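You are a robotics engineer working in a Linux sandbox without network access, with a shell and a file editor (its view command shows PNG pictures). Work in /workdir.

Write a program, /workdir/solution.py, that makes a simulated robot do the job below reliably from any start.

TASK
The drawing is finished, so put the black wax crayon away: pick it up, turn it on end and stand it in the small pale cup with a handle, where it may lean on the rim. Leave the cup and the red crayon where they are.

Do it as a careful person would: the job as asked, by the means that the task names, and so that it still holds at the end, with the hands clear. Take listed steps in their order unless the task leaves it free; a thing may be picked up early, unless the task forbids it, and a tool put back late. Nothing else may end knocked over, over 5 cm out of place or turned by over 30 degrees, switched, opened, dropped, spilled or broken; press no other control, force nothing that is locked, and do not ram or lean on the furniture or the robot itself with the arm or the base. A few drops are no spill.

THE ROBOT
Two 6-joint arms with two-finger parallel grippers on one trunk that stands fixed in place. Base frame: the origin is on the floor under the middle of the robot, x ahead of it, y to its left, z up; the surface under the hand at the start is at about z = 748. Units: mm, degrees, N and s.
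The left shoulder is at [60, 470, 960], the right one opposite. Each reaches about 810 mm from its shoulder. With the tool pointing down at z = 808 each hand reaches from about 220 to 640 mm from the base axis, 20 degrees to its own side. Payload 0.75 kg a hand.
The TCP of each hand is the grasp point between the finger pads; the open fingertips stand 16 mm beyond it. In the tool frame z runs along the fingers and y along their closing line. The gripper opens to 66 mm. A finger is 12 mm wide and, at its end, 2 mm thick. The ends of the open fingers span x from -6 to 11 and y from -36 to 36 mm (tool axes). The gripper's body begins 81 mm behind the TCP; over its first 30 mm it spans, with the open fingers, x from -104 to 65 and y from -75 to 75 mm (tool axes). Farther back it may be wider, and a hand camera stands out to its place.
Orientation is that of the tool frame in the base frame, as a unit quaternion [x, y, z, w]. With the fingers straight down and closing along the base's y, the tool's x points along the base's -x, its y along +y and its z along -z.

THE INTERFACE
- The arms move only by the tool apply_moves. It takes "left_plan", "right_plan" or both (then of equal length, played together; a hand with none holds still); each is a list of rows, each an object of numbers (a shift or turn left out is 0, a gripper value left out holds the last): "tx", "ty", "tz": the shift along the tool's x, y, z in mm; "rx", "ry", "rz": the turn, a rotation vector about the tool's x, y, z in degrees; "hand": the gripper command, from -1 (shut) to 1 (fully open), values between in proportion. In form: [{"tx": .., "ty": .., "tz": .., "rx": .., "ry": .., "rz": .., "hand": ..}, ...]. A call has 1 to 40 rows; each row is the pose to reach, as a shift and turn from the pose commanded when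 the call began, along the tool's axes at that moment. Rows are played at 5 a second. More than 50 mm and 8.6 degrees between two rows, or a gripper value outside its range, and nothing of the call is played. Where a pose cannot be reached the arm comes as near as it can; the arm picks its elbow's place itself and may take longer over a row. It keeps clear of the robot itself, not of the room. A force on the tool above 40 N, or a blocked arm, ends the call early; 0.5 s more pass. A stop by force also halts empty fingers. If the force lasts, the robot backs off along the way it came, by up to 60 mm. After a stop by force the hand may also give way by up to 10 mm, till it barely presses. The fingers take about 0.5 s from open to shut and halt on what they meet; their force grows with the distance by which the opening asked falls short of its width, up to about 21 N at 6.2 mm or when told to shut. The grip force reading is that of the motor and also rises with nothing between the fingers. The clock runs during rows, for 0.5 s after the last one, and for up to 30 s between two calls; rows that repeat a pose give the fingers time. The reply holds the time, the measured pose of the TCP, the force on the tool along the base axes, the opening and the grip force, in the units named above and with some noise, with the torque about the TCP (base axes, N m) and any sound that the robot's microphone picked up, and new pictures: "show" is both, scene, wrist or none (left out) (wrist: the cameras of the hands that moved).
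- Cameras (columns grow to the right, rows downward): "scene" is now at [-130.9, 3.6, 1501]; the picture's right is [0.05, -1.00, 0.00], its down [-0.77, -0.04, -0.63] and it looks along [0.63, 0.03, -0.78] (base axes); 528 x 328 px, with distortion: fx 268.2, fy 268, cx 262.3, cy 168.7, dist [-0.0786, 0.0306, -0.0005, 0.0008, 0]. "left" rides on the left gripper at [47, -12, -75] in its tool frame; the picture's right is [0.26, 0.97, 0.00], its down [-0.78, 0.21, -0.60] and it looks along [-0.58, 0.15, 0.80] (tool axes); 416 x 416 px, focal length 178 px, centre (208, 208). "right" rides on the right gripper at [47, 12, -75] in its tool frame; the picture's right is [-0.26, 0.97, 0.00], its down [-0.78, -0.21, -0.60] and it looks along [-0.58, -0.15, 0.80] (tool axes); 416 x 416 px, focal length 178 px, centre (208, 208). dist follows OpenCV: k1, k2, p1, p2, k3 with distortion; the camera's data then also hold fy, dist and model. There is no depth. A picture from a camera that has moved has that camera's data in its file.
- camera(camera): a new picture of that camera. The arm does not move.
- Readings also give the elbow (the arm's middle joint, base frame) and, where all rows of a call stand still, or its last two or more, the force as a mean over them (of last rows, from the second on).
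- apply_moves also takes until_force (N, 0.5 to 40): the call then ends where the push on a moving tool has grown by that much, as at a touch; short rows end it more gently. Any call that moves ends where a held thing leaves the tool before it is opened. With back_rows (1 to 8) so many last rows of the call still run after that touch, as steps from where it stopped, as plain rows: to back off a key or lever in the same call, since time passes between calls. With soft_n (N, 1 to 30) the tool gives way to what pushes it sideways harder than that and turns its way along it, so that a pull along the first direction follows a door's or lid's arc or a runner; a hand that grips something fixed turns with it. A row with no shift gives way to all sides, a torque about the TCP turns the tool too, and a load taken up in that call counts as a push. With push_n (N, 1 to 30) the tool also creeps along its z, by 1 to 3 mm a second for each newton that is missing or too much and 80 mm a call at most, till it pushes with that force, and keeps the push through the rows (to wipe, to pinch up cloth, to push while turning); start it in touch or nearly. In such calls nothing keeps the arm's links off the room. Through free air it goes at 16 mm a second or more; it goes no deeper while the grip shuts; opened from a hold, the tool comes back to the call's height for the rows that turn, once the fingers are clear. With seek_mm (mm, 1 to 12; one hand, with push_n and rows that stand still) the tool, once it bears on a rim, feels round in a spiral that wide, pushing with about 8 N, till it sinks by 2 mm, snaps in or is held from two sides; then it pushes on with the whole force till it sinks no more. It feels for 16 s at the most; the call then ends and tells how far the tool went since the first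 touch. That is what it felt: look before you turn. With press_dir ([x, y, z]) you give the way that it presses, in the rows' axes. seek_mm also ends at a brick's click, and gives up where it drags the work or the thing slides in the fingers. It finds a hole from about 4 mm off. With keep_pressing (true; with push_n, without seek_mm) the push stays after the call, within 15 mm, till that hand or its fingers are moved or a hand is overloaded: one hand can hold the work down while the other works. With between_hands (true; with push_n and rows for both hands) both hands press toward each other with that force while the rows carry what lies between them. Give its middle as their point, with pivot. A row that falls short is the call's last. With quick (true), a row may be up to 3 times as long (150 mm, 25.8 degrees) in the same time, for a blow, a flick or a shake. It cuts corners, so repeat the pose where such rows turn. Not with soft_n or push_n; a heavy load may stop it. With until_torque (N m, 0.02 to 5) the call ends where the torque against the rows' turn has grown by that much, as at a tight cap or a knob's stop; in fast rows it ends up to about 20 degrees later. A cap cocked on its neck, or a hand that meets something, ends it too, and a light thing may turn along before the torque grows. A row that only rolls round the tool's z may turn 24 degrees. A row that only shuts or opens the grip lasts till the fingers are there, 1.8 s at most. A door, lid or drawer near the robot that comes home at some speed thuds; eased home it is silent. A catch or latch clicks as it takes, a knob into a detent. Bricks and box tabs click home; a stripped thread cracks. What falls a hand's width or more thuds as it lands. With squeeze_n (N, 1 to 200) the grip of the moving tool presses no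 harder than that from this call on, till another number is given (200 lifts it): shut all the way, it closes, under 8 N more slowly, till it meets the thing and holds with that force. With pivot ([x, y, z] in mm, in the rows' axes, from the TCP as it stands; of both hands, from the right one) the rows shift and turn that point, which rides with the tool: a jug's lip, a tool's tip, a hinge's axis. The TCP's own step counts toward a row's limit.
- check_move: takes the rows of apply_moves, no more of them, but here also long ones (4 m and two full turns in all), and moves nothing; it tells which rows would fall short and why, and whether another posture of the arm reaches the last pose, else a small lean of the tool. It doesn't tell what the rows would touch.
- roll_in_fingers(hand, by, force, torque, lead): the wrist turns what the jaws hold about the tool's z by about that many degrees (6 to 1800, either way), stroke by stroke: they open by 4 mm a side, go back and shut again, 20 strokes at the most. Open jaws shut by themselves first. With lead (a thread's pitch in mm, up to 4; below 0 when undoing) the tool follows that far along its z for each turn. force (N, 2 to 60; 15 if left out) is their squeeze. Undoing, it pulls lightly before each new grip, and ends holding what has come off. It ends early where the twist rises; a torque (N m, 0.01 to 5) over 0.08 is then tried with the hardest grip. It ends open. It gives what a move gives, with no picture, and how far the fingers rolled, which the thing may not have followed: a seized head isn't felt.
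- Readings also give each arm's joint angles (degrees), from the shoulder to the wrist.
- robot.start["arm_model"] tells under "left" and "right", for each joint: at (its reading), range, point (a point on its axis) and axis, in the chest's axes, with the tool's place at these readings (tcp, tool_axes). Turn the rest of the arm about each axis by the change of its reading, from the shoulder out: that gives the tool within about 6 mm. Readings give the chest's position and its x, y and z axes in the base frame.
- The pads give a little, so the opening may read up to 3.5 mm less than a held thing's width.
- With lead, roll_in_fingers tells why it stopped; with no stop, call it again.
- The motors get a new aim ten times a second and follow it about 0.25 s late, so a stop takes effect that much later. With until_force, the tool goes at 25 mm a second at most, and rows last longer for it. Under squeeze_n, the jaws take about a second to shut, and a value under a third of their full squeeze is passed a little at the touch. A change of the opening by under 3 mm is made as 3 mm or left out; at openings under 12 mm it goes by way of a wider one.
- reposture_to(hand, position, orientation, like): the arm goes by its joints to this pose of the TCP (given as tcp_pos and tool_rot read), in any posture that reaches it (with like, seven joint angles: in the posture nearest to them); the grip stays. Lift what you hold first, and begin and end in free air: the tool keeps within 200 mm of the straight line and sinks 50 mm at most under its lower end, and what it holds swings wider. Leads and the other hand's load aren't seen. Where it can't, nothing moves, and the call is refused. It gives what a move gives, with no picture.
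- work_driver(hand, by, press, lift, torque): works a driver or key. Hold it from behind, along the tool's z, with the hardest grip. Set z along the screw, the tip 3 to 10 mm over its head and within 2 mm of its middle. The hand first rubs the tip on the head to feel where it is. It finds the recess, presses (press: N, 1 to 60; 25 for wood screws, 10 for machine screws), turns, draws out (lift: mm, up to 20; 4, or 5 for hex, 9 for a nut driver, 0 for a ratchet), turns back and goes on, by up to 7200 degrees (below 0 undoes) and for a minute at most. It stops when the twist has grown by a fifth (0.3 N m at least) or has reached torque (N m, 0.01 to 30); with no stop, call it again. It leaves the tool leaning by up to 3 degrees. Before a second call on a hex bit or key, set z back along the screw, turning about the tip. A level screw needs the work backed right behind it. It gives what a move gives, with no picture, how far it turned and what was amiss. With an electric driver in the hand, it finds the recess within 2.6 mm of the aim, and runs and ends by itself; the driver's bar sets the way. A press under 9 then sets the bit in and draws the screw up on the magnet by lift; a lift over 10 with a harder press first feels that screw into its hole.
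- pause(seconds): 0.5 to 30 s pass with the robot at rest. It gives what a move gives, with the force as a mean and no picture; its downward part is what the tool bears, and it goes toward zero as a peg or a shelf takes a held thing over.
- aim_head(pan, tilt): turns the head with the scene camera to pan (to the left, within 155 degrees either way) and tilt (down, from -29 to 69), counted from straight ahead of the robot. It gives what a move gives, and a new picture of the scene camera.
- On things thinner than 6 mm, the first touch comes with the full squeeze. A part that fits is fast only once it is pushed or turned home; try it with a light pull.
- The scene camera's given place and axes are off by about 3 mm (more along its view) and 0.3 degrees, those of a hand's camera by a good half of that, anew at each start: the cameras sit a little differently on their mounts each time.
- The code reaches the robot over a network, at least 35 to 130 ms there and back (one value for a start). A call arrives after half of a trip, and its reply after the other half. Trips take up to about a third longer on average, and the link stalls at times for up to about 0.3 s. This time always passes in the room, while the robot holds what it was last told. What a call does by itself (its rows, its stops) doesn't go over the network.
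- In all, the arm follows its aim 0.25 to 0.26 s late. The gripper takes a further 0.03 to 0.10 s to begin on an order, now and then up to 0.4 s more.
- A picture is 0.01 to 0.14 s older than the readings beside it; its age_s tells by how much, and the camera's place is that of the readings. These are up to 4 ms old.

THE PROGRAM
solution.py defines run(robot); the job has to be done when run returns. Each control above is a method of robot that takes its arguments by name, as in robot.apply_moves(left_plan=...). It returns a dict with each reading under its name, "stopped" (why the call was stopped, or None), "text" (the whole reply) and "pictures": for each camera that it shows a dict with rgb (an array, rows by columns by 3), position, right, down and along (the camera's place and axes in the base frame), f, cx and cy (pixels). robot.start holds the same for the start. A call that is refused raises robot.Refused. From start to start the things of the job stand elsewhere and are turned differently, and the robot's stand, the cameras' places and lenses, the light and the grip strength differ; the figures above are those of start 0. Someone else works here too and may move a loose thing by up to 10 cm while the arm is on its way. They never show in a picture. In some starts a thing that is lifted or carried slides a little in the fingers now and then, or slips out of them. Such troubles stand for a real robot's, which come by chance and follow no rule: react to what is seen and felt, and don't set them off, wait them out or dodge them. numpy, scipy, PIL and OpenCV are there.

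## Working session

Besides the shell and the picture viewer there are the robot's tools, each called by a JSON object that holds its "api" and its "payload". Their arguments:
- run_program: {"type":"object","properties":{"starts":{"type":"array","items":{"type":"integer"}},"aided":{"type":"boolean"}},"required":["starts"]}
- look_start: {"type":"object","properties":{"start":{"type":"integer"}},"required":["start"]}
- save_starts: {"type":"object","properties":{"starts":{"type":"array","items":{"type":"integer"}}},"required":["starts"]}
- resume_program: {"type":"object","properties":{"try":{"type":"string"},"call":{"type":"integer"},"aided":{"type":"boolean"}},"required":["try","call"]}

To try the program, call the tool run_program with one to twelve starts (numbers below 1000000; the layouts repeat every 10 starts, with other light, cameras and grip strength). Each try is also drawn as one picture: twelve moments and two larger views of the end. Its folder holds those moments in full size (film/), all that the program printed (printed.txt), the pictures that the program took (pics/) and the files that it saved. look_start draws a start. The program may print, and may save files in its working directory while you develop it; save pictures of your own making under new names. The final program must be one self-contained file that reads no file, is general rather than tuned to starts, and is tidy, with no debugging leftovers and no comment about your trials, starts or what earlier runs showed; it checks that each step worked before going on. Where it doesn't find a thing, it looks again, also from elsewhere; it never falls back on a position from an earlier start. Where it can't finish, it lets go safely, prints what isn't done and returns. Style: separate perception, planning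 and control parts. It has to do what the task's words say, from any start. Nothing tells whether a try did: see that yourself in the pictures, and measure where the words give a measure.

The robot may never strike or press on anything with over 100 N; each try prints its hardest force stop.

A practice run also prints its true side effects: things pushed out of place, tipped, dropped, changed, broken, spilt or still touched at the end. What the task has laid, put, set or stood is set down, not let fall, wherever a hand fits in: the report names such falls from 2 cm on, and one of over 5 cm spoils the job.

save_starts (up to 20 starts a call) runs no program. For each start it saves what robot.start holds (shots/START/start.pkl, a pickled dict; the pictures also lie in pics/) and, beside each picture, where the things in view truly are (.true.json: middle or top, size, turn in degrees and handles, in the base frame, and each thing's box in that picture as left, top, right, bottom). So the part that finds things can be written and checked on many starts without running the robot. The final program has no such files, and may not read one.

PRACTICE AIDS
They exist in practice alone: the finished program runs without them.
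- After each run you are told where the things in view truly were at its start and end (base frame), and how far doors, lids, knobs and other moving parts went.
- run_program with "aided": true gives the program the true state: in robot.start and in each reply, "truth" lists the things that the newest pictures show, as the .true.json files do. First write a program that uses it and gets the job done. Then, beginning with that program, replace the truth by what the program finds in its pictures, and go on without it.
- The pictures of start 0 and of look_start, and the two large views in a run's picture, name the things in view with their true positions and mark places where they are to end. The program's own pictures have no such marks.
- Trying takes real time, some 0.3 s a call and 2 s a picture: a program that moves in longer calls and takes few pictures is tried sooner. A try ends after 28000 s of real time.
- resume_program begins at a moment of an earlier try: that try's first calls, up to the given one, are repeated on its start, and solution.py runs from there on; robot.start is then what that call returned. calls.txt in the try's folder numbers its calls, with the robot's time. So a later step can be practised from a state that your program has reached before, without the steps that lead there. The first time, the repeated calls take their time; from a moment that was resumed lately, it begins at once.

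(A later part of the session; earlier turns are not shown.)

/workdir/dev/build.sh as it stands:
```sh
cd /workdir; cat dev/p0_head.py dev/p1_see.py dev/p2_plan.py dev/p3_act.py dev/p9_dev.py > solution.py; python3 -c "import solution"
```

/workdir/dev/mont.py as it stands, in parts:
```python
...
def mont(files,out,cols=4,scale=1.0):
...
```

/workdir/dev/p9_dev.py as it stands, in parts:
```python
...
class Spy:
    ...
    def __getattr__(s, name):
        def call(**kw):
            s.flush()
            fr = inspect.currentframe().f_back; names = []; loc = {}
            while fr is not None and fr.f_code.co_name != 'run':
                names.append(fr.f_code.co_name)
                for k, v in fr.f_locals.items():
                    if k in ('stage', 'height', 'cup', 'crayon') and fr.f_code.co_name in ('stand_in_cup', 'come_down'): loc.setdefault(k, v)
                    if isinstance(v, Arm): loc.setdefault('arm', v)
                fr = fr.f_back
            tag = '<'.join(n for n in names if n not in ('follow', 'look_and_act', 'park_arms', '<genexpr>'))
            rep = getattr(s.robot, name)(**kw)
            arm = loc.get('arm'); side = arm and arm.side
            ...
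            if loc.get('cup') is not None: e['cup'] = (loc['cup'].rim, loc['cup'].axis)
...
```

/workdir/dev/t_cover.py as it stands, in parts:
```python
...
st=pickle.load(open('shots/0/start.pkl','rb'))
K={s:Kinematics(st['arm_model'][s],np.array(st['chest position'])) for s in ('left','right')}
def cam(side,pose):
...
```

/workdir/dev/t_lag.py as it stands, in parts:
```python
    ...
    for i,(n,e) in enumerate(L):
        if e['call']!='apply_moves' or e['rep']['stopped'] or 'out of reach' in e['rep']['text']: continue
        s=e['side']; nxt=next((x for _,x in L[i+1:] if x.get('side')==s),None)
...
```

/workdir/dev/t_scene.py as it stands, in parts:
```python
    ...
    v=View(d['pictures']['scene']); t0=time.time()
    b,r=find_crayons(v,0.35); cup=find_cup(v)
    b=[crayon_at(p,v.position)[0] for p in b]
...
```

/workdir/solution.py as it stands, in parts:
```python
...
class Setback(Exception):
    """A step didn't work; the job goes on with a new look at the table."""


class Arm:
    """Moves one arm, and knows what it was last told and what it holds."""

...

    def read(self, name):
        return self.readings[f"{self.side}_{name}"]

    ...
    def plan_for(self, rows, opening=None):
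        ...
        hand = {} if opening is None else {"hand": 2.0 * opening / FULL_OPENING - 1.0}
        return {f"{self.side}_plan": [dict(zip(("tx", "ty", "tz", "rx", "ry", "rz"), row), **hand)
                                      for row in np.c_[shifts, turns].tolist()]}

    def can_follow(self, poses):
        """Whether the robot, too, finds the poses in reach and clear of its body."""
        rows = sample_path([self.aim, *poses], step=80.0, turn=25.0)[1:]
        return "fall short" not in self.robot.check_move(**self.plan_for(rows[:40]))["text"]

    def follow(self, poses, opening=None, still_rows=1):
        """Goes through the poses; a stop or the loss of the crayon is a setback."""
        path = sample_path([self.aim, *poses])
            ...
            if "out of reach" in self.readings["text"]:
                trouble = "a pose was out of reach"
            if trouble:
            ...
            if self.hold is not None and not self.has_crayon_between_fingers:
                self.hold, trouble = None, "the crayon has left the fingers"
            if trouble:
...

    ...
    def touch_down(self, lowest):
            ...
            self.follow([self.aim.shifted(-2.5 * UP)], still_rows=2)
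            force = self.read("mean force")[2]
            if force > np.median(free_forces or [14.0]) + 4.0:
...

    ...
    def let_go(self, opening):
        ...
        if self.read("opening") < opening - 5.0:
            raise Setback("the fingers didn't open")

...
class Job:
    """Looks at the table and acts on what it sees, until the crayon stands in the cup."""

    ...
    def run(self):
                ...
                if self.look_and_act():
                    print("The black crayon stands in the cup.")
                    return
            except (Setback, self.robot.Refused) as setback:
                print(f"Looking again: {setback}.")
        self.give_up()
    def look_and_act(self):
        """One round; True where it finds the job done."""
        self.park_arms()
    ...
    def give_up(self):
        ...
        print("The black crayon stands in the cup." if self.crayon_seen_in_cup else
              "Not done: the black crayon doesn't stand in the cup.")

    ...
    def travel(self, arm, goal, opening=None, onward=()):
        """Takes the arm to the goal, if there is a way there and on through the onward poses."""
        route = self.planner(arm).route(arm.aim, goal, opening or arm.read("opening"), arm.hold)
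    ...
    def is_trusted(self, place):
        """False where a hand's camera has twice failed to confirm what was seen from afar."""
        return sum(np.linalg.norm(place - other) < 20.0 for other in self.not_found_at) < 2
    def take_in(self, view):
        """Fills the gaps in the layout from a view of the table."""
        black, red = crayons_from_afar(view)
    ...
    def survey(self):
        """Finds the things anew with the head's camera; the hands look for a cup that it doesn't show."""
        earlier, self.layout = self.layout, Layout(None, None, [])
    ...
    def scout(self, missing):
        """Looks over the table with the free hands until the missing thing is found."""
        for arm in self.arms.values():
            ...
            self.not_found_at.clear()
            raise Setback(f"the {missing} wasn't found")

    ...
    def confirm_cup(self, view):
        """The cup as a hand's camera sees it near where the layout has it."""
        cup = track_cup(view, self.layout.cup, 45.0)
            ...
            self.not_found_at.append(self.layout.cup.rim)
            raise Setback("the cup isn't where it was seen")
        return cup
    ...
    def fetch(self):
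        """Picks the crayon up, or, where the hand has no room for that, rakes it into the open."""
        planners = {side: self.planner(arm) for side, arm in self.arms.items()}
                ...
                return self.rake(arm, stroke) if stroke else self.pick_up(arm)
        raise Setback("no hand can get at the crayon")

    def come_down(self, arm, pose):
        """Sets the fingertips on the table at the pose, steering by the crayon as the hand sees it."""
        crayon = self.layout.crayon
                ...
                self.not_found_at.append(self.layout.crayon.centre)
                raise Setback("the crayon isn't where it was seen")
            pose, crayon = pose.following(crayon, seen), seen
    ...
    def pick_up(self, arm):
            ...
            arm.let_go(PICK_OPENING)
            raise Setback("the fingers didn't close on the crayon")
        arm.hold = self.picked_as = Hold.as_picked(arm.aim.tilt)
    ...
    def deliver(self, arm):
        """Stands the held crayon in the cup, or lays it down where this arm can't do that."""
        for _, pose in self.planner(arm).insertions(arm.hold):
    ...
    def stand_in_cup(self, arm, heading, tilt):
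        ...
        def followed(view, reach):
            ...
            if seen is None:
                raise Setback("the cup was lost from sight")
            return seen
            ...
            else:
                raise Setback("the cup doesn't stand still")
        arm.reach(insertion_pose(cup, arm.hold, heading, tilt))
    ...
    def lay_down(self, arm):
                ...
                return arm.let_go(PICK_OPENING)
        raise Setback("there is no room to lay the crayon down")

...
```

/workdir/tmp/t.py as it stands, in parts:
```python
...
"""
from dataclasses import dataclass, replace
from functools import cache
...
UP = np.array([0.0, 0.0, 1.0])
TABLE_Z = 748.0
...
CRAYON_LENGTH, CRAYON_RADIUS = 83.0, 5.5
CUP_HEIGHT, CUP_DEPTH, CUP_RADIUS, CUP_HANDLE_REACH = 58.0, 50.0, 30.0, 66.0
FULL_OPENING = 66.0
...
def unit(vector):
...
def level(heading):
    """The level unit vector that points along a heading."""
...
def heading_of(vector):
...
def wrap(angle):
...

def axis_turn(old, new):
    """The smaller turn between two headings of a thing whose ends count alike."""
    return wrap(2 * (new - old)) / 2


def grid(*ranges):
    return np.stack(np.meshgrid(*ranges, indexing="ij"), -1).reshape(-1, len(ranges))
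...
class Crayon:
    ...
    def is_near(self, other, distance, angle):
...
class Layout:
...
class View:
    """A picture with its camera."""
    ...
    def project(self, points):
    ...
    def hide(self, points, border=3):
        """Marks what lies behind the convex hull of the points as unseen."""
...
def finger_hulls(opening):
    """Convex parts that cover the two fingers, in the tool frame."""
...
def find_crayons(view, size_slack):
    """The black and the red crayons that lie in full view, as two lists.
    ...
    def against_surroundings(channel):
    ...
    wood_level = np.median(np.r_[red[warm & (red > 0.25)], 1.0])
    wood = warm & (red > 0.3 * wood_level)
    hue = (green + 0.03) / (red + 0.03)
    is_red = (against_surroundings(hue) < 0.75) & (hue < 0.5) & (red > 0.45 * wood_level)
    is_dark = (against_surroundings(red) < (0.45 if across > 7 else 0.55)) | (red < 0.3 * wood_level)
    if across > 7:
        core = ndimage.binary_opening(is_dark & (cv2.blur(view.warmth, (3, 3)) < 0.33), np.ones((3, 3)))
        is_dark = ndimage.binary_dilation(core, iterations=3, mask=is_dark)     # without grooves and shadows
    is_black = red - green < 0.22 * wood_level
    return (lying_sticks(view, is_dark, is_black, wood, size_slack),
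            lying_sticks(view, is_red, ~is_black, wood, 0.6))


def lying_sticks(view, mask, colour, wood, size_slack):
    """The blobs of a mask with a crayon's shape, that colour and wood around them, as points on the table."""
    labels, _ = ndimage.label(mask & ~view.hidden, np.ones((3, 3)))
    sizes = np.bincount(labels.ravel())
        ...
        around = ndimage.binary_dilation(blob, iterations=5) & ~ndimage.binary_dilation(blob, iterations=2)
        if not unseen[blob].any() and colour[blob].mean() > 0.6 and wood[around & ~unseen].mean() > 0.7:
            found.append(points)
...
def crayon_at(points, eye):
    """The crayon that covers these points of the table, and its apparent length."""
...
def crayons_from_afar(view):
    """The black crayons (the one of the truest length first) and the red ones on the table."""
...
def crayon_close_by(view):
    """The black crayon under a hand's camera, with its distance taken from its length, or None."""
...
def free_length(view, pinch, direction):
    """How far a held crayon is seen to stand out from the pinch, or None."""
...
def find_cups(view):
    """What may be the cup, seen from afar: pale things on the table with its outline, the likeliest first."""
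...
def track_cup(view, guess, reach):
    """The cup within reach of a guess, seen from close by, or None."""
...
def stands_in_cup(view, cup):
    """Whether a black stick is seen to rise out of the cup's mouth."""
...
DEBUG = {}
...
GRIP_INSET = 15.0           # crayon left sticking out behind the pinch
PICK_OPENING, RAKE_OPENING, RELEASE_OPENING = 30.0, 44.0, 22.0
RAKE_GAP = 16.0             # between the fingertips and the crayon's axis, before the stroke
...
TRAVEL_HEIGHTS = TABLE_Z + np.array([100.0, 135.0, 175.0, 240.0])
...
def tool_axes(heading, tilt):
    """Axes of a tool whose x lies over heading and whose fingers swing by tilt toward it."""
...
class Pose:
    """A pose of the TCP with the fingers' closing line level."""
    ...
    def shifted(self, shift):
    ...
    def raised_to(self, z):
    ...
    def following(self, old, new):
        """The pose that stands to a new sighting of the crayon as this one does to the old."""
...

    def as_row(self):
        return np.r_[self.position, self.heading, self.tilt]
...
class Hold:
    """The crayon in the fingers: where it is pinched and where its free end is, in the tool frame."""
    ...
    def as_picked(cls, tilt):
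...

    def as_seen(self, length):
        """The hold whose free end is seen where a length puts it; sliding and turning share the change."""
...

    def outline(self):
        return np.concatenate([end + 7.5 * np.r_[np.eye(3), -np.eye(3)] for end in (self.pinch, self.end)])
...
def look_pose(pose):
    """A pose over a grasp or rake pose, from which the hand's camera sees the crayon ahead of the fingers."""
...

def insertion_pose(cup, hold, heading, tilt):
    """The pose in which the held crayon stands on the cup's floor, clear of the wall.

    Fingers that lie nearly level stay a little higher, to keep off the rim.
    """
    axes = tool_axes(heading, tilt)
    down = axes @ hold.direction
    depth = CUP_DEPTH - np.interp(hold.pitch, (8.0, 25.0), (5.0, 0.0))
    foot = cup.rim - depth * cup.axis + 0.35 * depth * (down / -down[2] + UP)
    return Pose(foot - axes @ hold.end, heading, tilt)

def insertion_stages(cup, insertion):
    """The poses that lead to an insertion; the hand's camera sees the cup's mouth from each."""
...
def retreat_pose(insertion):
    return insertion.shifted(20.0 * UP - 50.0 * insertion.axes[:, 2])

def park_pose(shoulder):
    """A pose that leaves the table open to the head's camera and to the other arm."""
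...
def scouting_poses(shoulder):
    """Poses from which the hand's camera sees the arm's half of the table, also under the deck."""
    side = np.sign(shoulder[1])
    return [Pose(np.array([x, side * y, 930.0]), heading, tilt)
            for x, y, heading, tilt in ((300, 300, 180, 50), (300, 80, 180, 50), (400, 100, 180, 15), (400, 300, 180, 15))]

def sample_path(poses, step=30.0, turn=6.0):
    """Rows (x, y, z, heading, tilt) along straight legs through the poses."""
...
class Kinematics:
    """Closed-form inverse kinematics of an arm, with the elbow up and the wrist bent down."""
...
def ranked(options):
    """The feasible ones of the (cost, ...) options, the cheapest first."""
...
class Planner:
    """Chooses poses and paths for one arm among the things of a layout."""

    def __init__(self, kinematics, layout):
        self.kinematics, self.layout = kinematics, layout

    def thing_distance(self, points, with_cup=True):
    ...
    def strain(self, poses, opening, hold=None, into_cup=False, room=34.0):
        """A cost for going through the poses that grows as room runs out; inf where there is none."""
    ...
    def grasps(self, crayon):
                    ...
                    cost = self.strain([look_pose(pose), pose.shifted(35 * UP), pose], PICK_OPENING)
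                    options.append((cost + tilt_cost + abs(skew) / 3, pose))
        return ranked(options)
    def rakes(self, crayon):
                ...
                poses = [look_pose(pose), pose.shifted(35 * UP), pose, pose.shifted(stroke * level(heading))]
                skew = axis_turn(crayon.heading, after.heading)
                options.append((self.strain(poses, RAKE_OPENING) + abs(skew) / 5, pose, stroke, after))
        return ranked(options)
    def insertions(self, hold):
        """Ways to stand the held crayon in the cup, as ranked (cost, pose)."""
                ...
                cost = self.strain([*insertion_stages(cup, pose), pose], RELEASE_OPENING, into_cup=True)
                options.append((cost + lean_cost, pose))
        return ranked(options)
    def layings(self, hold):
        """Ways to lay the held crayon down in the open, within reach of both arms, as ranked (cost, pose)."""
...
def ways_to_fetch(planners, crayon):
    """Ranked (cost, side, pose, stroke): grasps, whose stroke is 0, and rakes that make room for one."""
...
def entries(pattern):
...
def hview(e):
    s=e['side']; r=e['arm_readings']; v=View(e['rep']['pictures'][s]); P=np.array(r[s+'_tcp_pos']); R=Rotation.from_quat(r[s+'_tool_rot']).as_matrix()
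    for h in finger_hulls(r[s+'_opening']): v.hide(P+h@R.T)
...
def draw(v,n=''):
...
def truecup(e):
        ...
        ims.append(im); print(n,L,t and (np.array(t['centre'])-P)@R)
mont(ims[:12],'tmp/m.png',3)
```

View /workdir/runs/010_start14/film.png

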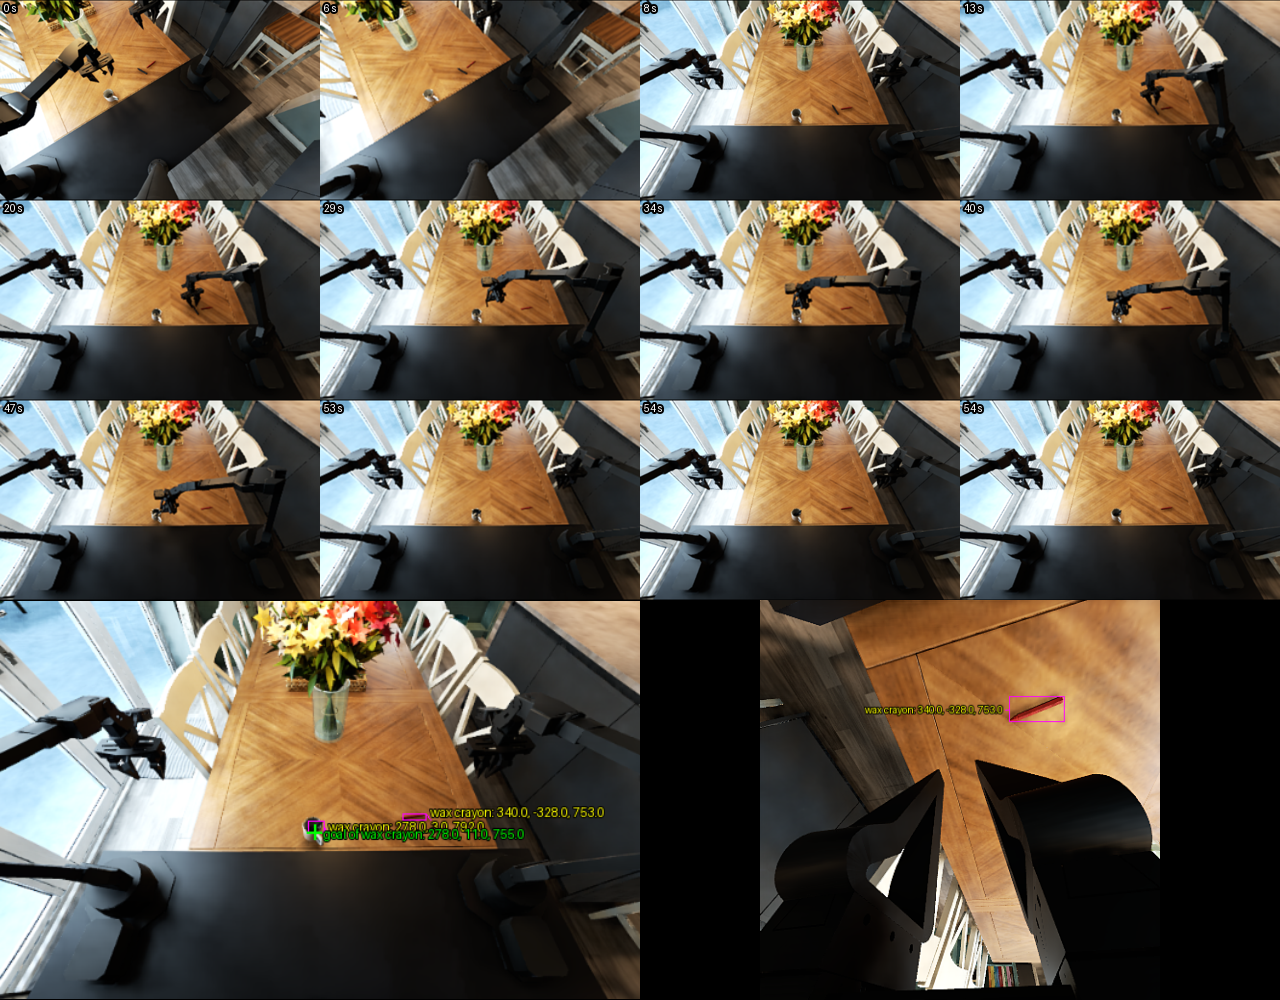

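```bash
cd /workdir && python3 - <<'EOF'
s=open('dev/p0_head.py').read()
s=s.replace("180.0\n\n\n\n\ndef axis_turn","180.0\n\n\ndef axis_turn")
s=s.replace("from dataclasses import","from contextlib import suppress\nfrom dataclasses import")
open('dev/p0_head.py','w').write(s)

s=open('dev/p1_see.py').read()
old=s[s.index("    is_dark = (against_surroundings(red)"):s.index("def lying_sticks")]
new='''    is_dark = (against_surroundings(red) < (0.45 if across > 7 else 0.55)) | (red < 0.3 * wood_level)
    is_black = red - green < 0.22 * wood_level
    black = []
    if across > 7:
        core = ndimage.binary_opening(is_dark & (cv2.blur(view.warmth, (3, 3)) < 0.33), np.ones((3, 3)))
        without_shadows = ndimage.binary_dilation(core, iterations=3, mask=is_dark)
        black = lying_sticks(view, without_shadows, is_black, wood, size_slack)
    return (black or lying_sticks(view, is_dark, is_black, wood, size_slack),
            lying_sticks(view, is_red, ~is_black, wood, 0.6))


'''
s=s.replace(old,new)
s=s.replace("wood[around & ~unseen].mean() > 0.7","wood[around & ~unseen].mean() > 0.6")
open('dev/p1_see.py','w').write(s)

s=open('dev/p2_plan.py').read()
s=s.replace("PICK_OPENING, RAKE_OPENING, RELEASE_OPENING = 30.0, 44.0, 22.0","PICK_OPENING, RELEASE_OPENING = 40.0, 22.0")
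s=s.replace("RAKE_OPENING","PICK_OPENING")
s=s.replace('''    def as_row(self):''','''    def is_like(self, other):
        return (np.linalg.norm(self.position - other.position) < 20.0
                and abs(wrap(self.heading - other.heading)) < 15.0 and abs(self.tilt - other.tilt) < 4.0)

    def as_row(self):''')
old=s[s.index("    def as_seen(self, length):"):s.index("    def outline(self):")]
new='''    def as_seen(self, eye, length):
        """The hold whose free end the eye sees in line with the point that far out along this one.

        Sliding and turning look alike from there. They share a gain in length;
        a loss is mostly put down to turning, since the crayon doesn't slide uphill.
        """
        eye = eye * (1.0, 0.0, 1.0)
        ray = unit(self.pinch + length * self.direction - eye)
        nearest = eye + ((self.pinch - eye) @ ray) * ray
        free = self.length + max(0.5 * (length - self.length), -4.0)
        beyond = np.sqrt(max(free ** 2 - np.sum((nearest - self.pinch) ** 2), 0.0))
        return replace(self, end=nearest + beyond * ray)

'''
s=s.replace(old,new)
old=s[s.index("def insertion_pose"):s.index("def insertion_stages")]
new='''def insertion_pose(cup, hold, heading, tilt):
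    """The pose in which the held crayon stands on the cup's floor, clear of the wall."""
    axes = tool_axes(heading, tilt)
    down = axes @ hold.direction
    foot = cup.rim - CUP_DEPTH * cup.axis + 0.35 * CUP_DEPTH * (down / -down[2] + UP)
    return Pose(foot - axes @ hold.end, heading, tilt)


'''
s=s.replace(old,new)
old=s[s.index("    return [Pose(np.array([x, side * y, 930.0])"):s.index("def sample_path")]
new='''    return [Pose(np.array([x, side * y, 930.0]), side * heading, tilt) for x, y, heading, tilt in
            ((400, 120, -90, 30), (450, 120, 0, 30), (450, 240, 0, 30), (400, 300, 0, 15))]


'''
s=s.replace(old,new)
s=s.replace('''    def __init__(self, kinematics, layout):
        self.kinematics, self.layout = kinematics, layout
''','''    def __init__(self, kinematics, layout, tried=()):
        self.kinematics, self.layout, self.tried = kinematics, layout, tried

    def staleness(self, pose):
        """A cost for a pose that has been tried already, so that a new try goes another way."""
        return 5.0 * sum(pose.is_like(other) for other in self.tried)
''')
s=s.replace("options.append((cost + tilt_cost + abs(skew) / 3, pose))","options.append((cost + tilt_cost + abs(skew) / 3 + self.staleness(pose), pose))")
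s=s.replace('''                skew = axis_turn(crayon.heading, after.heading)
                options.append((self.strain(poses, PICK_OPENING) + abs(skew) / 5, pose, stroke, after))''','''                cost = self.strain(poses, PICK_OPENING) + abs(axis_turn(crayon.heading, after.heading)) / 5
                options.append((cost + self.staleness(pose), pose, stroke, after))''')
s=s.replace("options.append((cost + lean_cost, pose))","options.append((cost + lean_cost + self.staleness(pose), pose))")
open('dev/p2_plan.py','w').write(s)
EOF
cat > dev/p3_act.py <<'EOF'


# ------------------------------------------------------------------- control

ROUNDS = 14                 # of looking at the table and acting on what is seen
ROWS_PER_CALL = 24


class Setback(Exception):
    """A step didn't work; the job goes on with a new look at the table."""


class Arm:
    """Moves one arm, and knows what it was last told and what it holds."""

    def __init__(self, robot, side):
        self.robot, self.side, self.readings = robot, side, robot.start
        self.kinematics = Kinematics(robot.start["arm_model"][side], np.array(robot.start["chest position"]))
        self.hold = self.hold_as_picked = None
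        self.tried = []
        self.aim_where_it_is()

    def read(self, name):
        return self.readings[f"{self.side}_{name}"]

    @property
    def position(self):
        return np.array(self.read("tcp_pos"))

    @property
    def axes(self):
        return Rotation.from_quat(self.read("tool_rot")).as_matrix()

    @property
    def pose(self):
        return replace(self.aim, position=self.position)

    @property
    def has_crayon_between_fingers(self):
        return 5.0 < self.read("opening") < 14.0

    def in_base(self, points):
        return self.position + points @ self.axes.T

    def aim_where_it_is(self):
        self.aim_axes = self.axes
        heading, fingers = heading_of(self.aim_axes[:, 1]) + 90.0, self.aim_axes[:, 2]
        self.aim = Pose(self.position, heading, np.degrees(np.arctan2(fingers @ level(heading), -fingers[2])))

    def plan_for(self, rows, opening=None):
        shifts = (rows[:, :3] - self.aim.position) @ self.aim_axes
        turns = Rotation.from_matrix(self.aim_axes.T @ tool_axes(rows[:, 3], rows[:, 4])).as_rotvec(degrees=True)
        for last, turn in zip(turns, turns[1:]):
            if last @ turn < -90.0 ** 2:
                turn -= 360.0 * unit(turn)      # goes on past half a turn
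        hand = {} if opening is None else {"hand": 2.0 * opening / FULL_OPENING - 1.0}
        return {f"{self.side}_plan": [dict(zip(("tx", "ty", "tz", "rx", "ry", "rz"), row), **hand)
                                      for row in np.c_[shifts, turns].tolist()]}

    def can_follow(self, poses):
        """Whether the robot, too, finds the poses in reach and clear of its body."""
        rows = sample_path([self.aim, *poses], step=80.0, turn=25.0)[1:41]
        return len(rows) == 0 or "fall short" not in self.robot.check_move(**self.plan_for(rows))["text"]

    def follow(self, poses, opening=None, still_rows=1):
        """Goes through the poses; a stop or the loss of the crayon is a setback."""
        path = sample_path([self.aim, *poses])
        path = np.r_[path[1:], path[-1:].repeat(still_rows, 0)]
        for rows in np.array_split(path, np.ceil(len(path) / ROWS_PER_CALL)):
            self.readings = self.robot.apply_moves(**self.plan_for(rows, opening))
            self.aim = Pose(rows[-1, :3], *rows[-1, 3:])
            self.aim_axes = self.aim.axes
            trouble = self.readings["stopped"]
            if "out of reach" in self.readings["text"]:
                trouble = "a pose was out of reach"
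            if trouble:
                self.aim_where_it_is()
            if self.hold is not None and not self.has_crayon_between_fingers:
                self.hold, trouble = None, "the crayon has left the fingers"
            if trouble:
                raise Setback(trouble)

    def step_to(self, pose, opening=None):
        """Moves to a pose near by, aiming past it by as much as the soft joints now trail."""
        heading = self.aim.heading + wrap(pose.heading - self.aim.heading)
        self.follow([Pose(self.aim.position + pose.position - self.position, heading, pose.tilt)], opening)

    def reach(self, pose, tolerance, opening=None):
        for _ in range(3):
            self.step_to(pose, opening)
            if np.linalg.norm(pose.position - self.position) < tolerance:
                break

    def touch_down(self, lowest):
        """Sinks in short steps, to that height at most; True where the hand comes to bear on something."""
        free_forces = []
        for _ in range(30):
            height = self.position[2]
            if height < lowest:
                break
            self.follow([self.aim.shifted(-2.5 * UP)], still_rows=2)
            force = self.read("mean force")[2]
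            if force > np.median(free_forces or [14.0]) + 4.0:
                self.follow([self.aim.shifted(2.5 * UP)])
                return True
            if height - self.position[2] > 1.8:
                free_forces.append(force)
        return False

    def swing_to(self, pose):
        """Goes to a pose by the joints, for when no straight way leads there."""
        self.readings = self.robot.reposture_to(
            hand=self.side, position=pose.position.tolist(), orientation=Rotation.from_matrix(pose.axes).as_quat().tolist(),
            like=self.robot.start[f"{self.side}_joint angles"])
        self.aim_where_it_is()

    def grip(self):
        self.follow([], 0.0, still_rows=4)
        if not self.has_crayon_between_fingers:
            self.let_go(PICK_OPENING)
            raise Setback("the fingers didn't close on the crayon")
        self.hold = self.hold_as_picked = Hold.as_picked(self.aim.tilt)

    def let_go(self, opening):
        self.hold = None
        self.follow([], opening, still_rows=5)
        if self.read("opening") < opening - 5.0:
            raise Setback("the fingers didn't open")

    def look(self, check_hold=False):
        """A view from the hand's camera, in which the fingers and their load hide what lies behind them."""
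        view = View(self.robot.camera(camera=self.side)["pictures"][self.side])
        for hull in finger_hulls(self.read("opening")):
            view.hide(self.in_base(hull))
        if check_hold:
            picked = self.hold_as_picked
            length = free_length(view, self.in_base(picked.pinch), self.axes @ picked.direction)
            DEBUG['length'] = length
            if length is not None:
                self.hold = picked.as_seen((view.position - self.position) @ self.axes, length)
        if self.hold is not None:
            view.hide(self.in_base(self.hold.outline()), 2)
        return view


class Job:
    """Looks at the table and acts on what it sees, until the crayon stands in the cup."""

    def __init__(self, robot):
        self.robot = robot
        self.arms = {side: Arm(robot, side) for side in ("left", "right")}
        self.layout = Layout(None, None, [])
        self.not_found_at = []
        self.crayon_seen_in_cup = False

    @property
    def holder(self):
        return next((arm for arm in self.arms.values() if arm.hold is not None), None)

    def planner(self, arm):
        return Planner(arm.kinematics, self.layout, arm.tried)

    def run(self):
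        for _ in range(ROUNDS):
            try:
                if self.look_and_act():
                    break
            except (Setback, self.robot.Refused) as setback:
                print(f"Looking again: {setback}.")
        else:
            self.stop_safely()
        print("The black crayon stands in the cup." if self.crayon_seen_in_cup else
              "Not done: the black crayon doesn't stand in the cup.")

    def look_and_act(self):
        """One round; True where it finds the job done."""
        self.park_arms()
        self.survey()
        if self.holder is None:
            if self.layout.crayon is None and (self.crayon_seen_in_cup or self.look_into_cup()):
                return True
            if self.layout.crayon is None:
                self.scout("crayon")
            self.fetch()
        if self.holder is not None:
            self.deliver(self.holder)
        return False

    def stop_safely(self):
        if self.holder is not None:
            with suppress(Setback, self.robot.Refused):
                self.park(self.holder)
                self.lay_down(self.holder)
        with suppress(Setback, self.robot.Refused):
            self.park_arms()

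    # Travelling

    def travel(self, arm, goal, opening=None, onward=()):
        """Takes the arm to the goal, if there is a way there and on through the onward poses."""
        route = self.planner(arm).route(arm.aim, goal, opening or arm.read("opening"), arm.hold)
        if route is None or not arm.can_follow(route + [replace(pose, heading=route[-1].heading) for pose in onward]):
            return False
        arm.follow(route, opening)
        return True

    def park(self, arm):
        goal = park_pose(arm.kinematics.shoulder)
        if arm.aim.is_like(goal):
            return
        clear = TRAVEL_HEIGHTS[0] + (0.0 if arm.hold is None else 55.0 * (arm.aim.tilt < 0.0))
        with suppress(Setback):
            if arm.position[2] < clear - 15.0:
                arm.follow([arm.aim.raised_to(clear + 10.0)])
        if not self.travel(arm, goal):
            with suppress(Setback):
                arm.follow([arm.aim.shifted(0.25 * (goal.position - arm.position)).raised_to(TRAVEL_HEIGHTS[-1])])
            arm.swing_to(goal)

    def park_arms(self):
        for arm in self.arms.values():
            self.park(arm)

    # Finding the things

    def is_trusted(self, place):
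        """False where a hand's camera has twice failed to confirm what was seen from afar."""
        return sum(np.linalg.norm(place - other) < 20.0 for other in self.not_found_at) < 2

    def take_in(self, view):
        """Fills the gaps in the layout from a view of the table."""
        black, red = crayons_from_afar(view)
        self.layout.others = self.layout.others or red
        self.layout.crayon = self.layout.crayon or next((one for one in black if self.is_trusted(one.centre)), None)
        self.layout.cup = self.layout.cup or next((one for one in find_cups(view) if self.is_trusted(one.rim)), None)

    def survey(self):
        """Finds the things anew with the head's camera; the hands look for a cup that it doesn't show."""
        earlier, self.layout = self.layout, Layout(None, None, [])
        self.take_in(View(self.robot.aim_head(pan=0.0, tilt=55.0)["pictures"]["scene"]))
        self.layout.others = self.layout.others or earlier.others
        if self.layout.cup is None and not self.crayon_seen_in_cup:
            self.scout("cup")

    def scout(self, missing):
        """Looks over the table with the free hands until the missing thing is found."""
        for arm in self.arms.values():
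            for pose in scouting_poses(arm.kinematics.shoulder) if arm.hold is None else ():
                if getattr(self.layout, missing) is None and self.travel(arm, pose, FULL_OPENING):
                    self.take_in(arm.look())
            self.park(arm)
        if getattr(self.layout, missing) is None:
            self.not_found_at.clear()
            raise Setback(f"the {missing} wasn't found")

    def look_into_cup(self):
        """Whether the crayon is seen to stand in the cup."""
        options = ranked((cost, arm, pose) for arm in self.arms.values()
                         for cost, pose in self.planner(arm).insertions(Hold.as_picked(28.0)))
        for _, arm, pose in options:
            if self.travel(arm, insertion_stages(self.layout.cup, pose)[0], FULL_OPENING):
                arm.tried.append(pose)
                view = arm.look()
                self.crayon_seen_in_cup = stands_in_cup(view, self.confirm_cup(view))
                self.park(arm)
                break
        return self.crayon_seen_in_cup

    def confirm_cup(self, view):
        """The cup as a hand's camera sees it near where the layout has it."""
        cup = track_cup(view, self.layout.cup, 45.0)
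        if cup is None:
            self.not_found_at.append(self.layout.cup.rim)
            raise Setback("the cup isn't where it was seen")
        return cup

    @staticmethod
    def follow_cup(view, cup, reach):
        cup = track_cup(view, cup, reach)
        if cup is None:
            raise Setback("the cup was lost from sight")
        return cup

    # Picking up

    def fetch(self):
        """Picks the crayon up, or, where the hand has no room for that, rakes it into the open."""
        planners = {side: self.planner(arm) for side, arm in self.arms.items()}
        for _, side, pose, stroke in ways_to_fetch(planners, self.layout.crayon):
            arm = self.arms[side]
            if self.travel(arm, look_pose(pose), FULL_OPENING, [pose]):
                arm.tried.append(pose)
                self.come_down(arm, pose)
                return self.rake(arm, stroke) if stroke else self.pick_up(arm)
        raise Setback("no hand can get at the crayon")

    def come_down(self, arm, pose):
        """Sets the fingertips on the table at the pose, steering by the crayon as the hand sees it."""
        crayon = self.layout.crayon
        for distance, angle, height in ((45.0, 15.0, 48.0), (22.0, 6.0, 27.0), (12.0, 5.0, 11.0)):
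            seen = crayon_close_by(arm.look())
            if seen is None or not seen.is_near(crayon, distance, angle):
                self.not_found_at.append(self.layout.crayon.centre)
                raise Setback("the crayon isn't where it was seen")
            self.crayon_seen_in_cup = False
            pose, crayon = pose.following(crayon, seen), seen
            arm.reach(pose.shifted(height * UP), 7.0, PICK_OPENING)
        if not arm.touch_down(pose.position[2] - 12.0) or arm.position[2] > pose.position[2] + 7.0:
            raise Setback("the fingers didn't meet the table beside the crayon")

    @staticmethod
    def rake(arm, stroke):
        start = arm.pose.shifted(1.5 * UP)
        for drawn in np.linspace(0.0, stroke, int(stroke / 8.0) + 1)[1:]:
            arm.step_to(start.shifted(drawn * level(start.heading)))
        arm.follow([arm.aim.shifted(30.0 * UP - 5.0 * level(start.heading))])

    @staticmethod
    def pick_up(arm):
        arm.grip()
        arm.follow([look_pose(arm.pose).shifted(10.0 * UP)])
        arm.look(check_hold=True)

    # Setting down

    def deliver(self, arm):
        """Stands the held crayon in the cup, or lays it down where this arm can't do that."""
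        for _, pose in self.planner(arm).insertions(arm.hold):
            first, *onward = insertion_stages(self.layout.cup, pose)
            if self.travel(arm, first, onward=[*onward, pose]):
                arm.tried.append(pose)
                return self.stand_in_cup(arm, self.steer_into_cup(arm, pose.heading, pose.tilt))
        self.lay_down(arm)

    def steer_into_cup(self, arm, heading, tilt):
        """Brings the crayon's end into the cup stage by stage, steering by the rim; returns the cup as last seen."""
        pitch = arm.hold.pitch
        cup = self.confirm_cup(arm.look(check_hold=True))
        for stage, reach in enumerate((25.0, 15.0, 12.0, 12.0), 1):
            for _ in range(3):
                if abs(arm.hold.pitch - pitch) > 14.0:
                    raise Setback("the crayon has turned in the fingers")
                goal = insertion_stages(cup, insertion_pose(cup, arm.hold, heading, tilt))[stage]
                arm.reach(goal, 6.0) if stage < 4 else arm.step_to(goal)
                earlier, cup = cup, self.follow_cup(arm.look(check_hold=stage == 1), cup, reach)
                if np.linalg.norm(cup.rim - earlier.rim) < 0.4 * reach:
                    break
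            else:
                raise Setback("the cup doesn't stand still")
        return cup

    def stand_in_cup(self, arm, cup):
        """Sets the crayon on the cup's floor, the fingers staying over the rim, and lets go."""
        arm.touch_down(cup.rim[2] + 9.0 - (arm.axes @ arm.hold.pinch)[2])
        arm.let_go(RELEASE_OPENING)
        arm.follow([retreat_pose(arm.pose)])
        view = arm.look()
        self.crayon_seen_in_cup = stands_in_cup(view, self.follow_cup(view, cup, 20.0))

    def lay_down(self, arm):
        for _, pose in self.planner(arm).layings(arm.hold):
            if self.travel(arm, look_pose(pose), onward=[pose]):
                arm.reach(pose.shifted(35.0 * UP), 10.0)
                arm.touch_down(pose.position[2] - 35.0)
                return arm.let_go(PICK_OPENING)
        raise Setback("there is no room to lay the crayon down")


def run(robot):
    Job(robot).run()
EOF
sed -i "s/('stand_in_cup', 'come_down')/('stand_in_cup', 'steer_into_cup', 'come_down')/; s/('follow', 'look_and_act'/('follow', 'step_to', 'look_and_act'/" dev/p9_dev.py
python3 - <<'EOF'
s=open('/workdir/dev/p2_plan.py').read()
s=s.replace("insertion.shifted(20.0 * UP - 50.0 * insertion.axes[:, 2])","insertion.shifted(30.0 * UP - 50.0 * insertion.axes[:, 2])")
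open('/workdir/dev/p2_plan.py','w').write(s)
s=open('/workdir/dev/t_scene.py').read()
s=s.replace("cup=find_cup(v)","cup=(find_cups(v)+[None])[0]")
open('/workdir/dev/t_scene.py','w').write(s)
EOF
sh dev/build.sh; cat dev/p0_head.py dev/p1_see.py dev/p2_plan.py dev/t_scene.py > tmp/t.py && time python3 tmp/t.py; cat dev/p0_head.py dev/p1_see.py dev/p2_plan.py dev/t_log.py dev/t_scout.py > tmp/t.py && python3 tmp/t.py 'runs/010_*' | cut -d' ' -f1-12 | cut -c1-110
```

```text
7 cup [ 1. -7.] -2 [43. 27.] [9. 6.] black [(array([  -1.1, -332.5]), -37), (array([-3.3, -0.3]), 0)] red 1 0.73
14 cup [-1.  6.] -5 [46. 33.] [6. 4.] black [(array([237.5, 171.5]), 70), (array([240.4, 300.9]), 69), (array([-2.5,  6.7]), 0)] red 1 0.78
18 cup [-1. -5.] 4 [44. 37.] [6. 4.] black [(array([-8.6, -3.2]), -2)] red 0 0.63
35 cup [7. 6.] 1 [51. 41.] [9. 5.] black [(array([ 303.8, -128.3]), -43), (array([5.2, 5.1]), 1)] red 1 1.0
54 cup [2. 0.] -5 [50. 33.] [6. 5.] black [(array([219. , 136.8]), 68), (array([-0.5, -2.2]), 1)] red 1 0.56
62 cup [ 191. -305.] -52 [31. 31.] [7. 6.] black [(array([-4.7, -1.1]), 0)] red 1 1.25
64 cup [3. 1.] -5 [53. 31.] [26.  3.] black [(array([222.9, 158.9]), 69), (array([225.5, 285.6]), 69), (array([-0.9, -1.1]), 1)] red 1 0.57
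72 cup [ 204. -469.] 148 [32. 30.] [9. 3.] black [(array([-11.9,  -5.7]), -2)] red 1 0.54
[  7.4 -13.3] [35.6 71.1] [14.2 -0.9] [62.7 57.9]
[29.2 30.9 31.5 35.1 37.6 38.4 38.7 39.1] [36.6 36.7 36.9 36.9 37.8 37.9 39.5 40.6]
010/13:34 black [273.0, -154.0, 754.0] [] red [] cup [458.0, -12.0, 755.0]
010/13:37 black [273.0, -154.0, 754.0] [] red [] cup [458.0, -12.0, 755.0]
010/13:40 black [273.0, -154.0, 754.0] [] red [] cup [458.0, -12.0, 755.0]
010/13:43 black [273.0, -154.0, 754.0] [] red [] cup [458.0, -12.0, 755.0]
010/13:48 black [273.0, -154.0, 754.0] [] red [] cup [458.0, -12.0, 755.0]
010/13:51 black [273.0, -154.0, 754.0] [array([ 263.4, -138.1,  753.5])] red [array([
010/13:54 black [273.0, -154.0, 754.0] [array([ 252.9, -160.1,  753.5])] red []
010/13:57 black [273.0, -154.0, 754.0] [] red [] cup [458.0, -12.0, 755.0]
010/15:34 black [337.0, 185.0, 754.0] [] red [] cup [376.0, 91.0, 755.0]
010/15:37 black [337.0, 185.0, 754.0] [] red [] cup [376.0, 91.0, 755.0]
010/15:40 black [337.0, 185.0, 754.0] [array([329. , 177.4, 753.5])] red [] cup
010/15:43 black [337.0, 185.0, 754.0] [array([333.5, 167.9, 753.5])] red [] cup [376.0,
010/15:48 black [337.0, 185.0, 754.0] [] red [] cup [376.0, 91.0, 755.0]
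010/15:51 black [337.0, 185.0, 754.0] [] red [array([342.8, -97. , 753.5])] cup
010/15:54 black [337.0, 185.0, 754.0] [] red [array([ 342.2, -108. , 
010/15:57 black [337.0, 185.0, 754.0] [] red [] cup [376.0, 91.0, 755.0]
010/20:34 black [301.0, -27.0, 753.0] [] red [] cup None [array([227., 527.,
010/20:37 black [301.0, -27.0, 753.0] [] red [] cup [415.0, 116.0, 755.0]
010/20:40 black [301.0, -27.0, 753.0] [] red [] cup [415.0, 116.0, 755.0]
010/20:43 black [301.0, -27.0, 753.0] [] red [] cup [415.0, 116.0, 755.0]
010/20:48 black [301.0, -27.0, 753.0] [] red [array([ 338.4, -333.6,  753.5])]
010/20:51 black [301.0, -27.0, 753.0] [array([303.4, -43. , 753.5])] red [] cup
010/20:54 black [301.0, -27.0, 753.0] [array([311.4, -33.9, 753.5])] red [array([ 334.7, -326.6,
010/20:57 black [301.0, -27.0, 753.0] [] red [array([ 342. , -325.8, 
010/26:25 black [269.0, -49.0, 753.0] [] red [] cup [403.0, 84.0, 755.0]
010/26:28 black [269.0, -49.0, 753.0] [] red [] cup [403.0, 84.0, 755.0]
010/26:31 black [269.0, -49.0, 753.0] [] red [] cup [403.0, 84.0, 755.0]
010/26:34 black [269.0, -49.0, 753.0] [] red [] cup [403.0, 84.0, 755.0]
010/26:39 black [269.0, -49.0, 753.0] [] red [] cup [403.0, 84.0, 755.0]
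010/26:42 black [269.0, -49.0, 753.0] [] red [array([ 388.3, -163.8,  753.5])]
010/26:45 black [269.0, -49.0, 753.0] [] red [array([ 386.4, -160.2,  753.5])]
010/26:48 black [269.0, -49.0, 753.0] [] red [array([ 393.2, -154.8,  753.5])]
real	0m51.038s
user	0m40.568s
sys	0m9.662s
```

```bash
cd /workdir && cat > dev/t_one.py <<'EOF'
def debug_masks(view):
    across = 2 * CRAYON_RADIUS * view.focal[0] / max(view.position[2] - TABLE_Z, 60.0)
    smooth = cv2.GaussianBlur(view.rgb, (0, 0), max(0.7, across / 12))
    red, green = smooth[..., 0], smooth[..., 1]
    kernel = np.ones((2 * int(1.2 * across + 3) + 1,) * 2, np.uint8)
    ratio=red / (cv2.morphologyEx(red, cv2.MORPH_CLOSE, kernel) + 0.01)
    return across,ratio
ims=[]
for name in sys.argv[1:]:
    run=name.split(':')[0].replace('/','_start')
    for n,e in entries('runs/'+run):
        if n==name:
            v=hview(e)[0] if e['call']=='camera' else View(e['rep']['pictures']['scene'])
            a,r=debug_masks(v); t=black(e); p=v.project(np.array(t['centre'])).astype(int)
            print(n,a,p,[crayon_at(x,v.position) for x in find_crayons(v,.9)[0]])
            w=60; x0,y0=np.clip(p-w,0,np.array(r.shape[::-1])-2*w)
            for im in (draw(v),cv2.cvtColor((np.select([r<.45,r<.55,r<.65],[0,90,170],255)).astype(np.uint8),cv2.COLOR_GRAY2BGR)):
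                ims.append(cv2.resize(im[y0:y0+2*w,x0:x0+2*w],None,fx=3,fy=3,interpolation=cv2.INTER_NEAREST))
mont(ims,'tmp/m.png',4)
EOF
cat dev/p0_head.py dev/p1_see.py dev/p2_plan.py dev/t_log.py dev/t_one.py > tmp/t.py && python3 tmp/t.py 010/15:37 010/26:42 010/26:45 010/26:28
```

```text
010/15:37 7.367729831144465 [244 263] [(Crayon(centre=array([395.7,  85.7, 753.5]), heading=91.70909265751696), np.float64(29.878175884421655))]
010/26:42 7.272222222222222 [247 202] []
010/26:45 7.721195438458515 [236  24] []
010/26:28 7.304687500000001 [ 96 187] []
```

View /workdir/tmp/m.png

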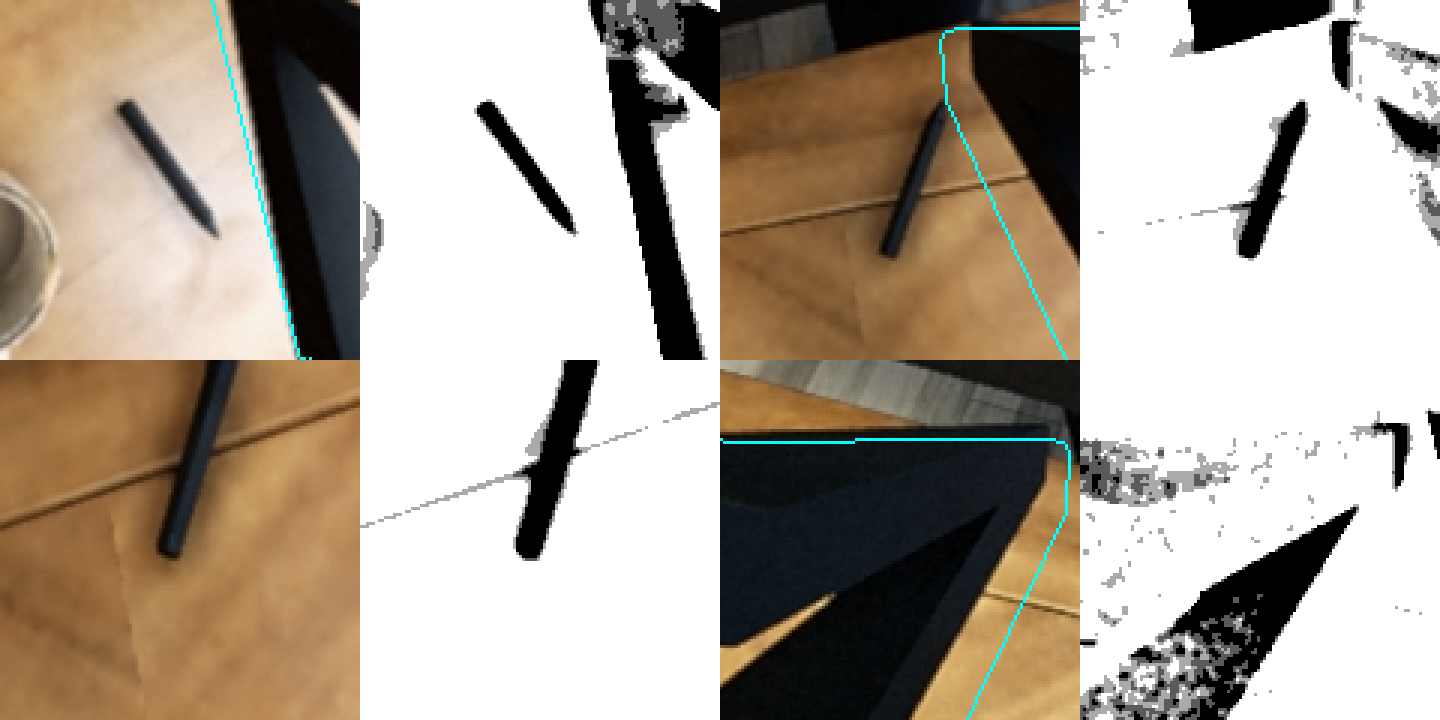

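```bash
cd /workdir && python3 - <<'EOF'
s=open('dev/p1_see.py').read()
s=s.replace("    wood = warm & (red > 0.3 * wood_level)\n","    wood = red > np.where(warm, 0.3, 0.9) * wood_level      # glare takes its colour\n")
open('dev/p1_see.py','w').write(s)
EOF
cat dev/p0_head.py dev/p1_see.py dev/p2_plan.py dev/t_log.py dev/t_one.py > tmp/t.py && python3 tmp/t.py 010/15:37
cat > dev/t_survey.py <<'EOF'
cnt=0;S=[]
for n,e in entries(sys.argv[1]):
    if e['call']=='aim_head':
        v=View(e['rep']['pictures']['scene']); b,r=crayons_from_afar(v); cups=find_cups(v); t=black(e); tc=truecup(e); cnt+=1
        lying=t is not None and t['centre'][2]<760
        okb=(len(b)==1 and np.linalg.norm(b[0].centre-t['centre'])<16) if lying else not b
        okc=cups and tc and np.linalg.norm(cups[0].rim[:2]-tc['top'][:2])<16
        S.append(DEBUG['find_cup'])
        if not(okb and okc and len(r)==1): print(n,'black',t and t['centre'],[c.centre for c in b],'red',len(r),'cup',tc and tc['top'],[c.rim for c in cups])
S=np.array(S)*100; print(cnt,np.sort(S[:,0])[:8],np.sort(S[:,1])[-8:])
EOF
cat dev/p0_head.py dev/p1_see.py dev/p2_plan.py dev/t_log.py dev/t_survey.py > tmp/t.py && python3 tmp/t.py 'runs/010_*'; sh dev/build.sh
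```

```text
010/15:37 7.367729831144465 [244 263] [(Crayon(centre=array([331.1, 175.6, 753.5]), heading=46.325829706367166), np.float64(74.3947660761258)), (Crayon(centre=array([395.7,  85.7, 753.5]), heading=91.70909265751696), np.float64(29.878175884421655))]
010/18:5 black [375.0, 50.0, 753.0] [array([366. ,  46.9, 753.5])] red 0 cup [356.0, 210.0, 755.0] [array([355., 201., 806.]), array([ 533., -519.,  806.]), array([ 573., -522.,  806.])]
010/18:42 black [299.0, -428.0, 974.0] [] red 0 cup [356.0, 210.0, 755.0] [array([356., 201., 806.]), array([ 568., -520.,  806.])]
010/18:65 black [351.0, 196.0, 796.0] [] red 0 cup [357.0, 209.0, 755.0] [array([356., 203., 806.]), array([ 572., -522.,  806.])]
010/22:51 black [389.0, 337.0, 796.0] [] red 1 cup [387.0, 352.0, 755.0] [array([403., 353., 806.])]
69 [29.5 30.7 30.9 34.2 34.5 34.7 34.8 35.4] [26.7 26.9 27.1 27.2 27.4 27.5 28.7 29.5]
```

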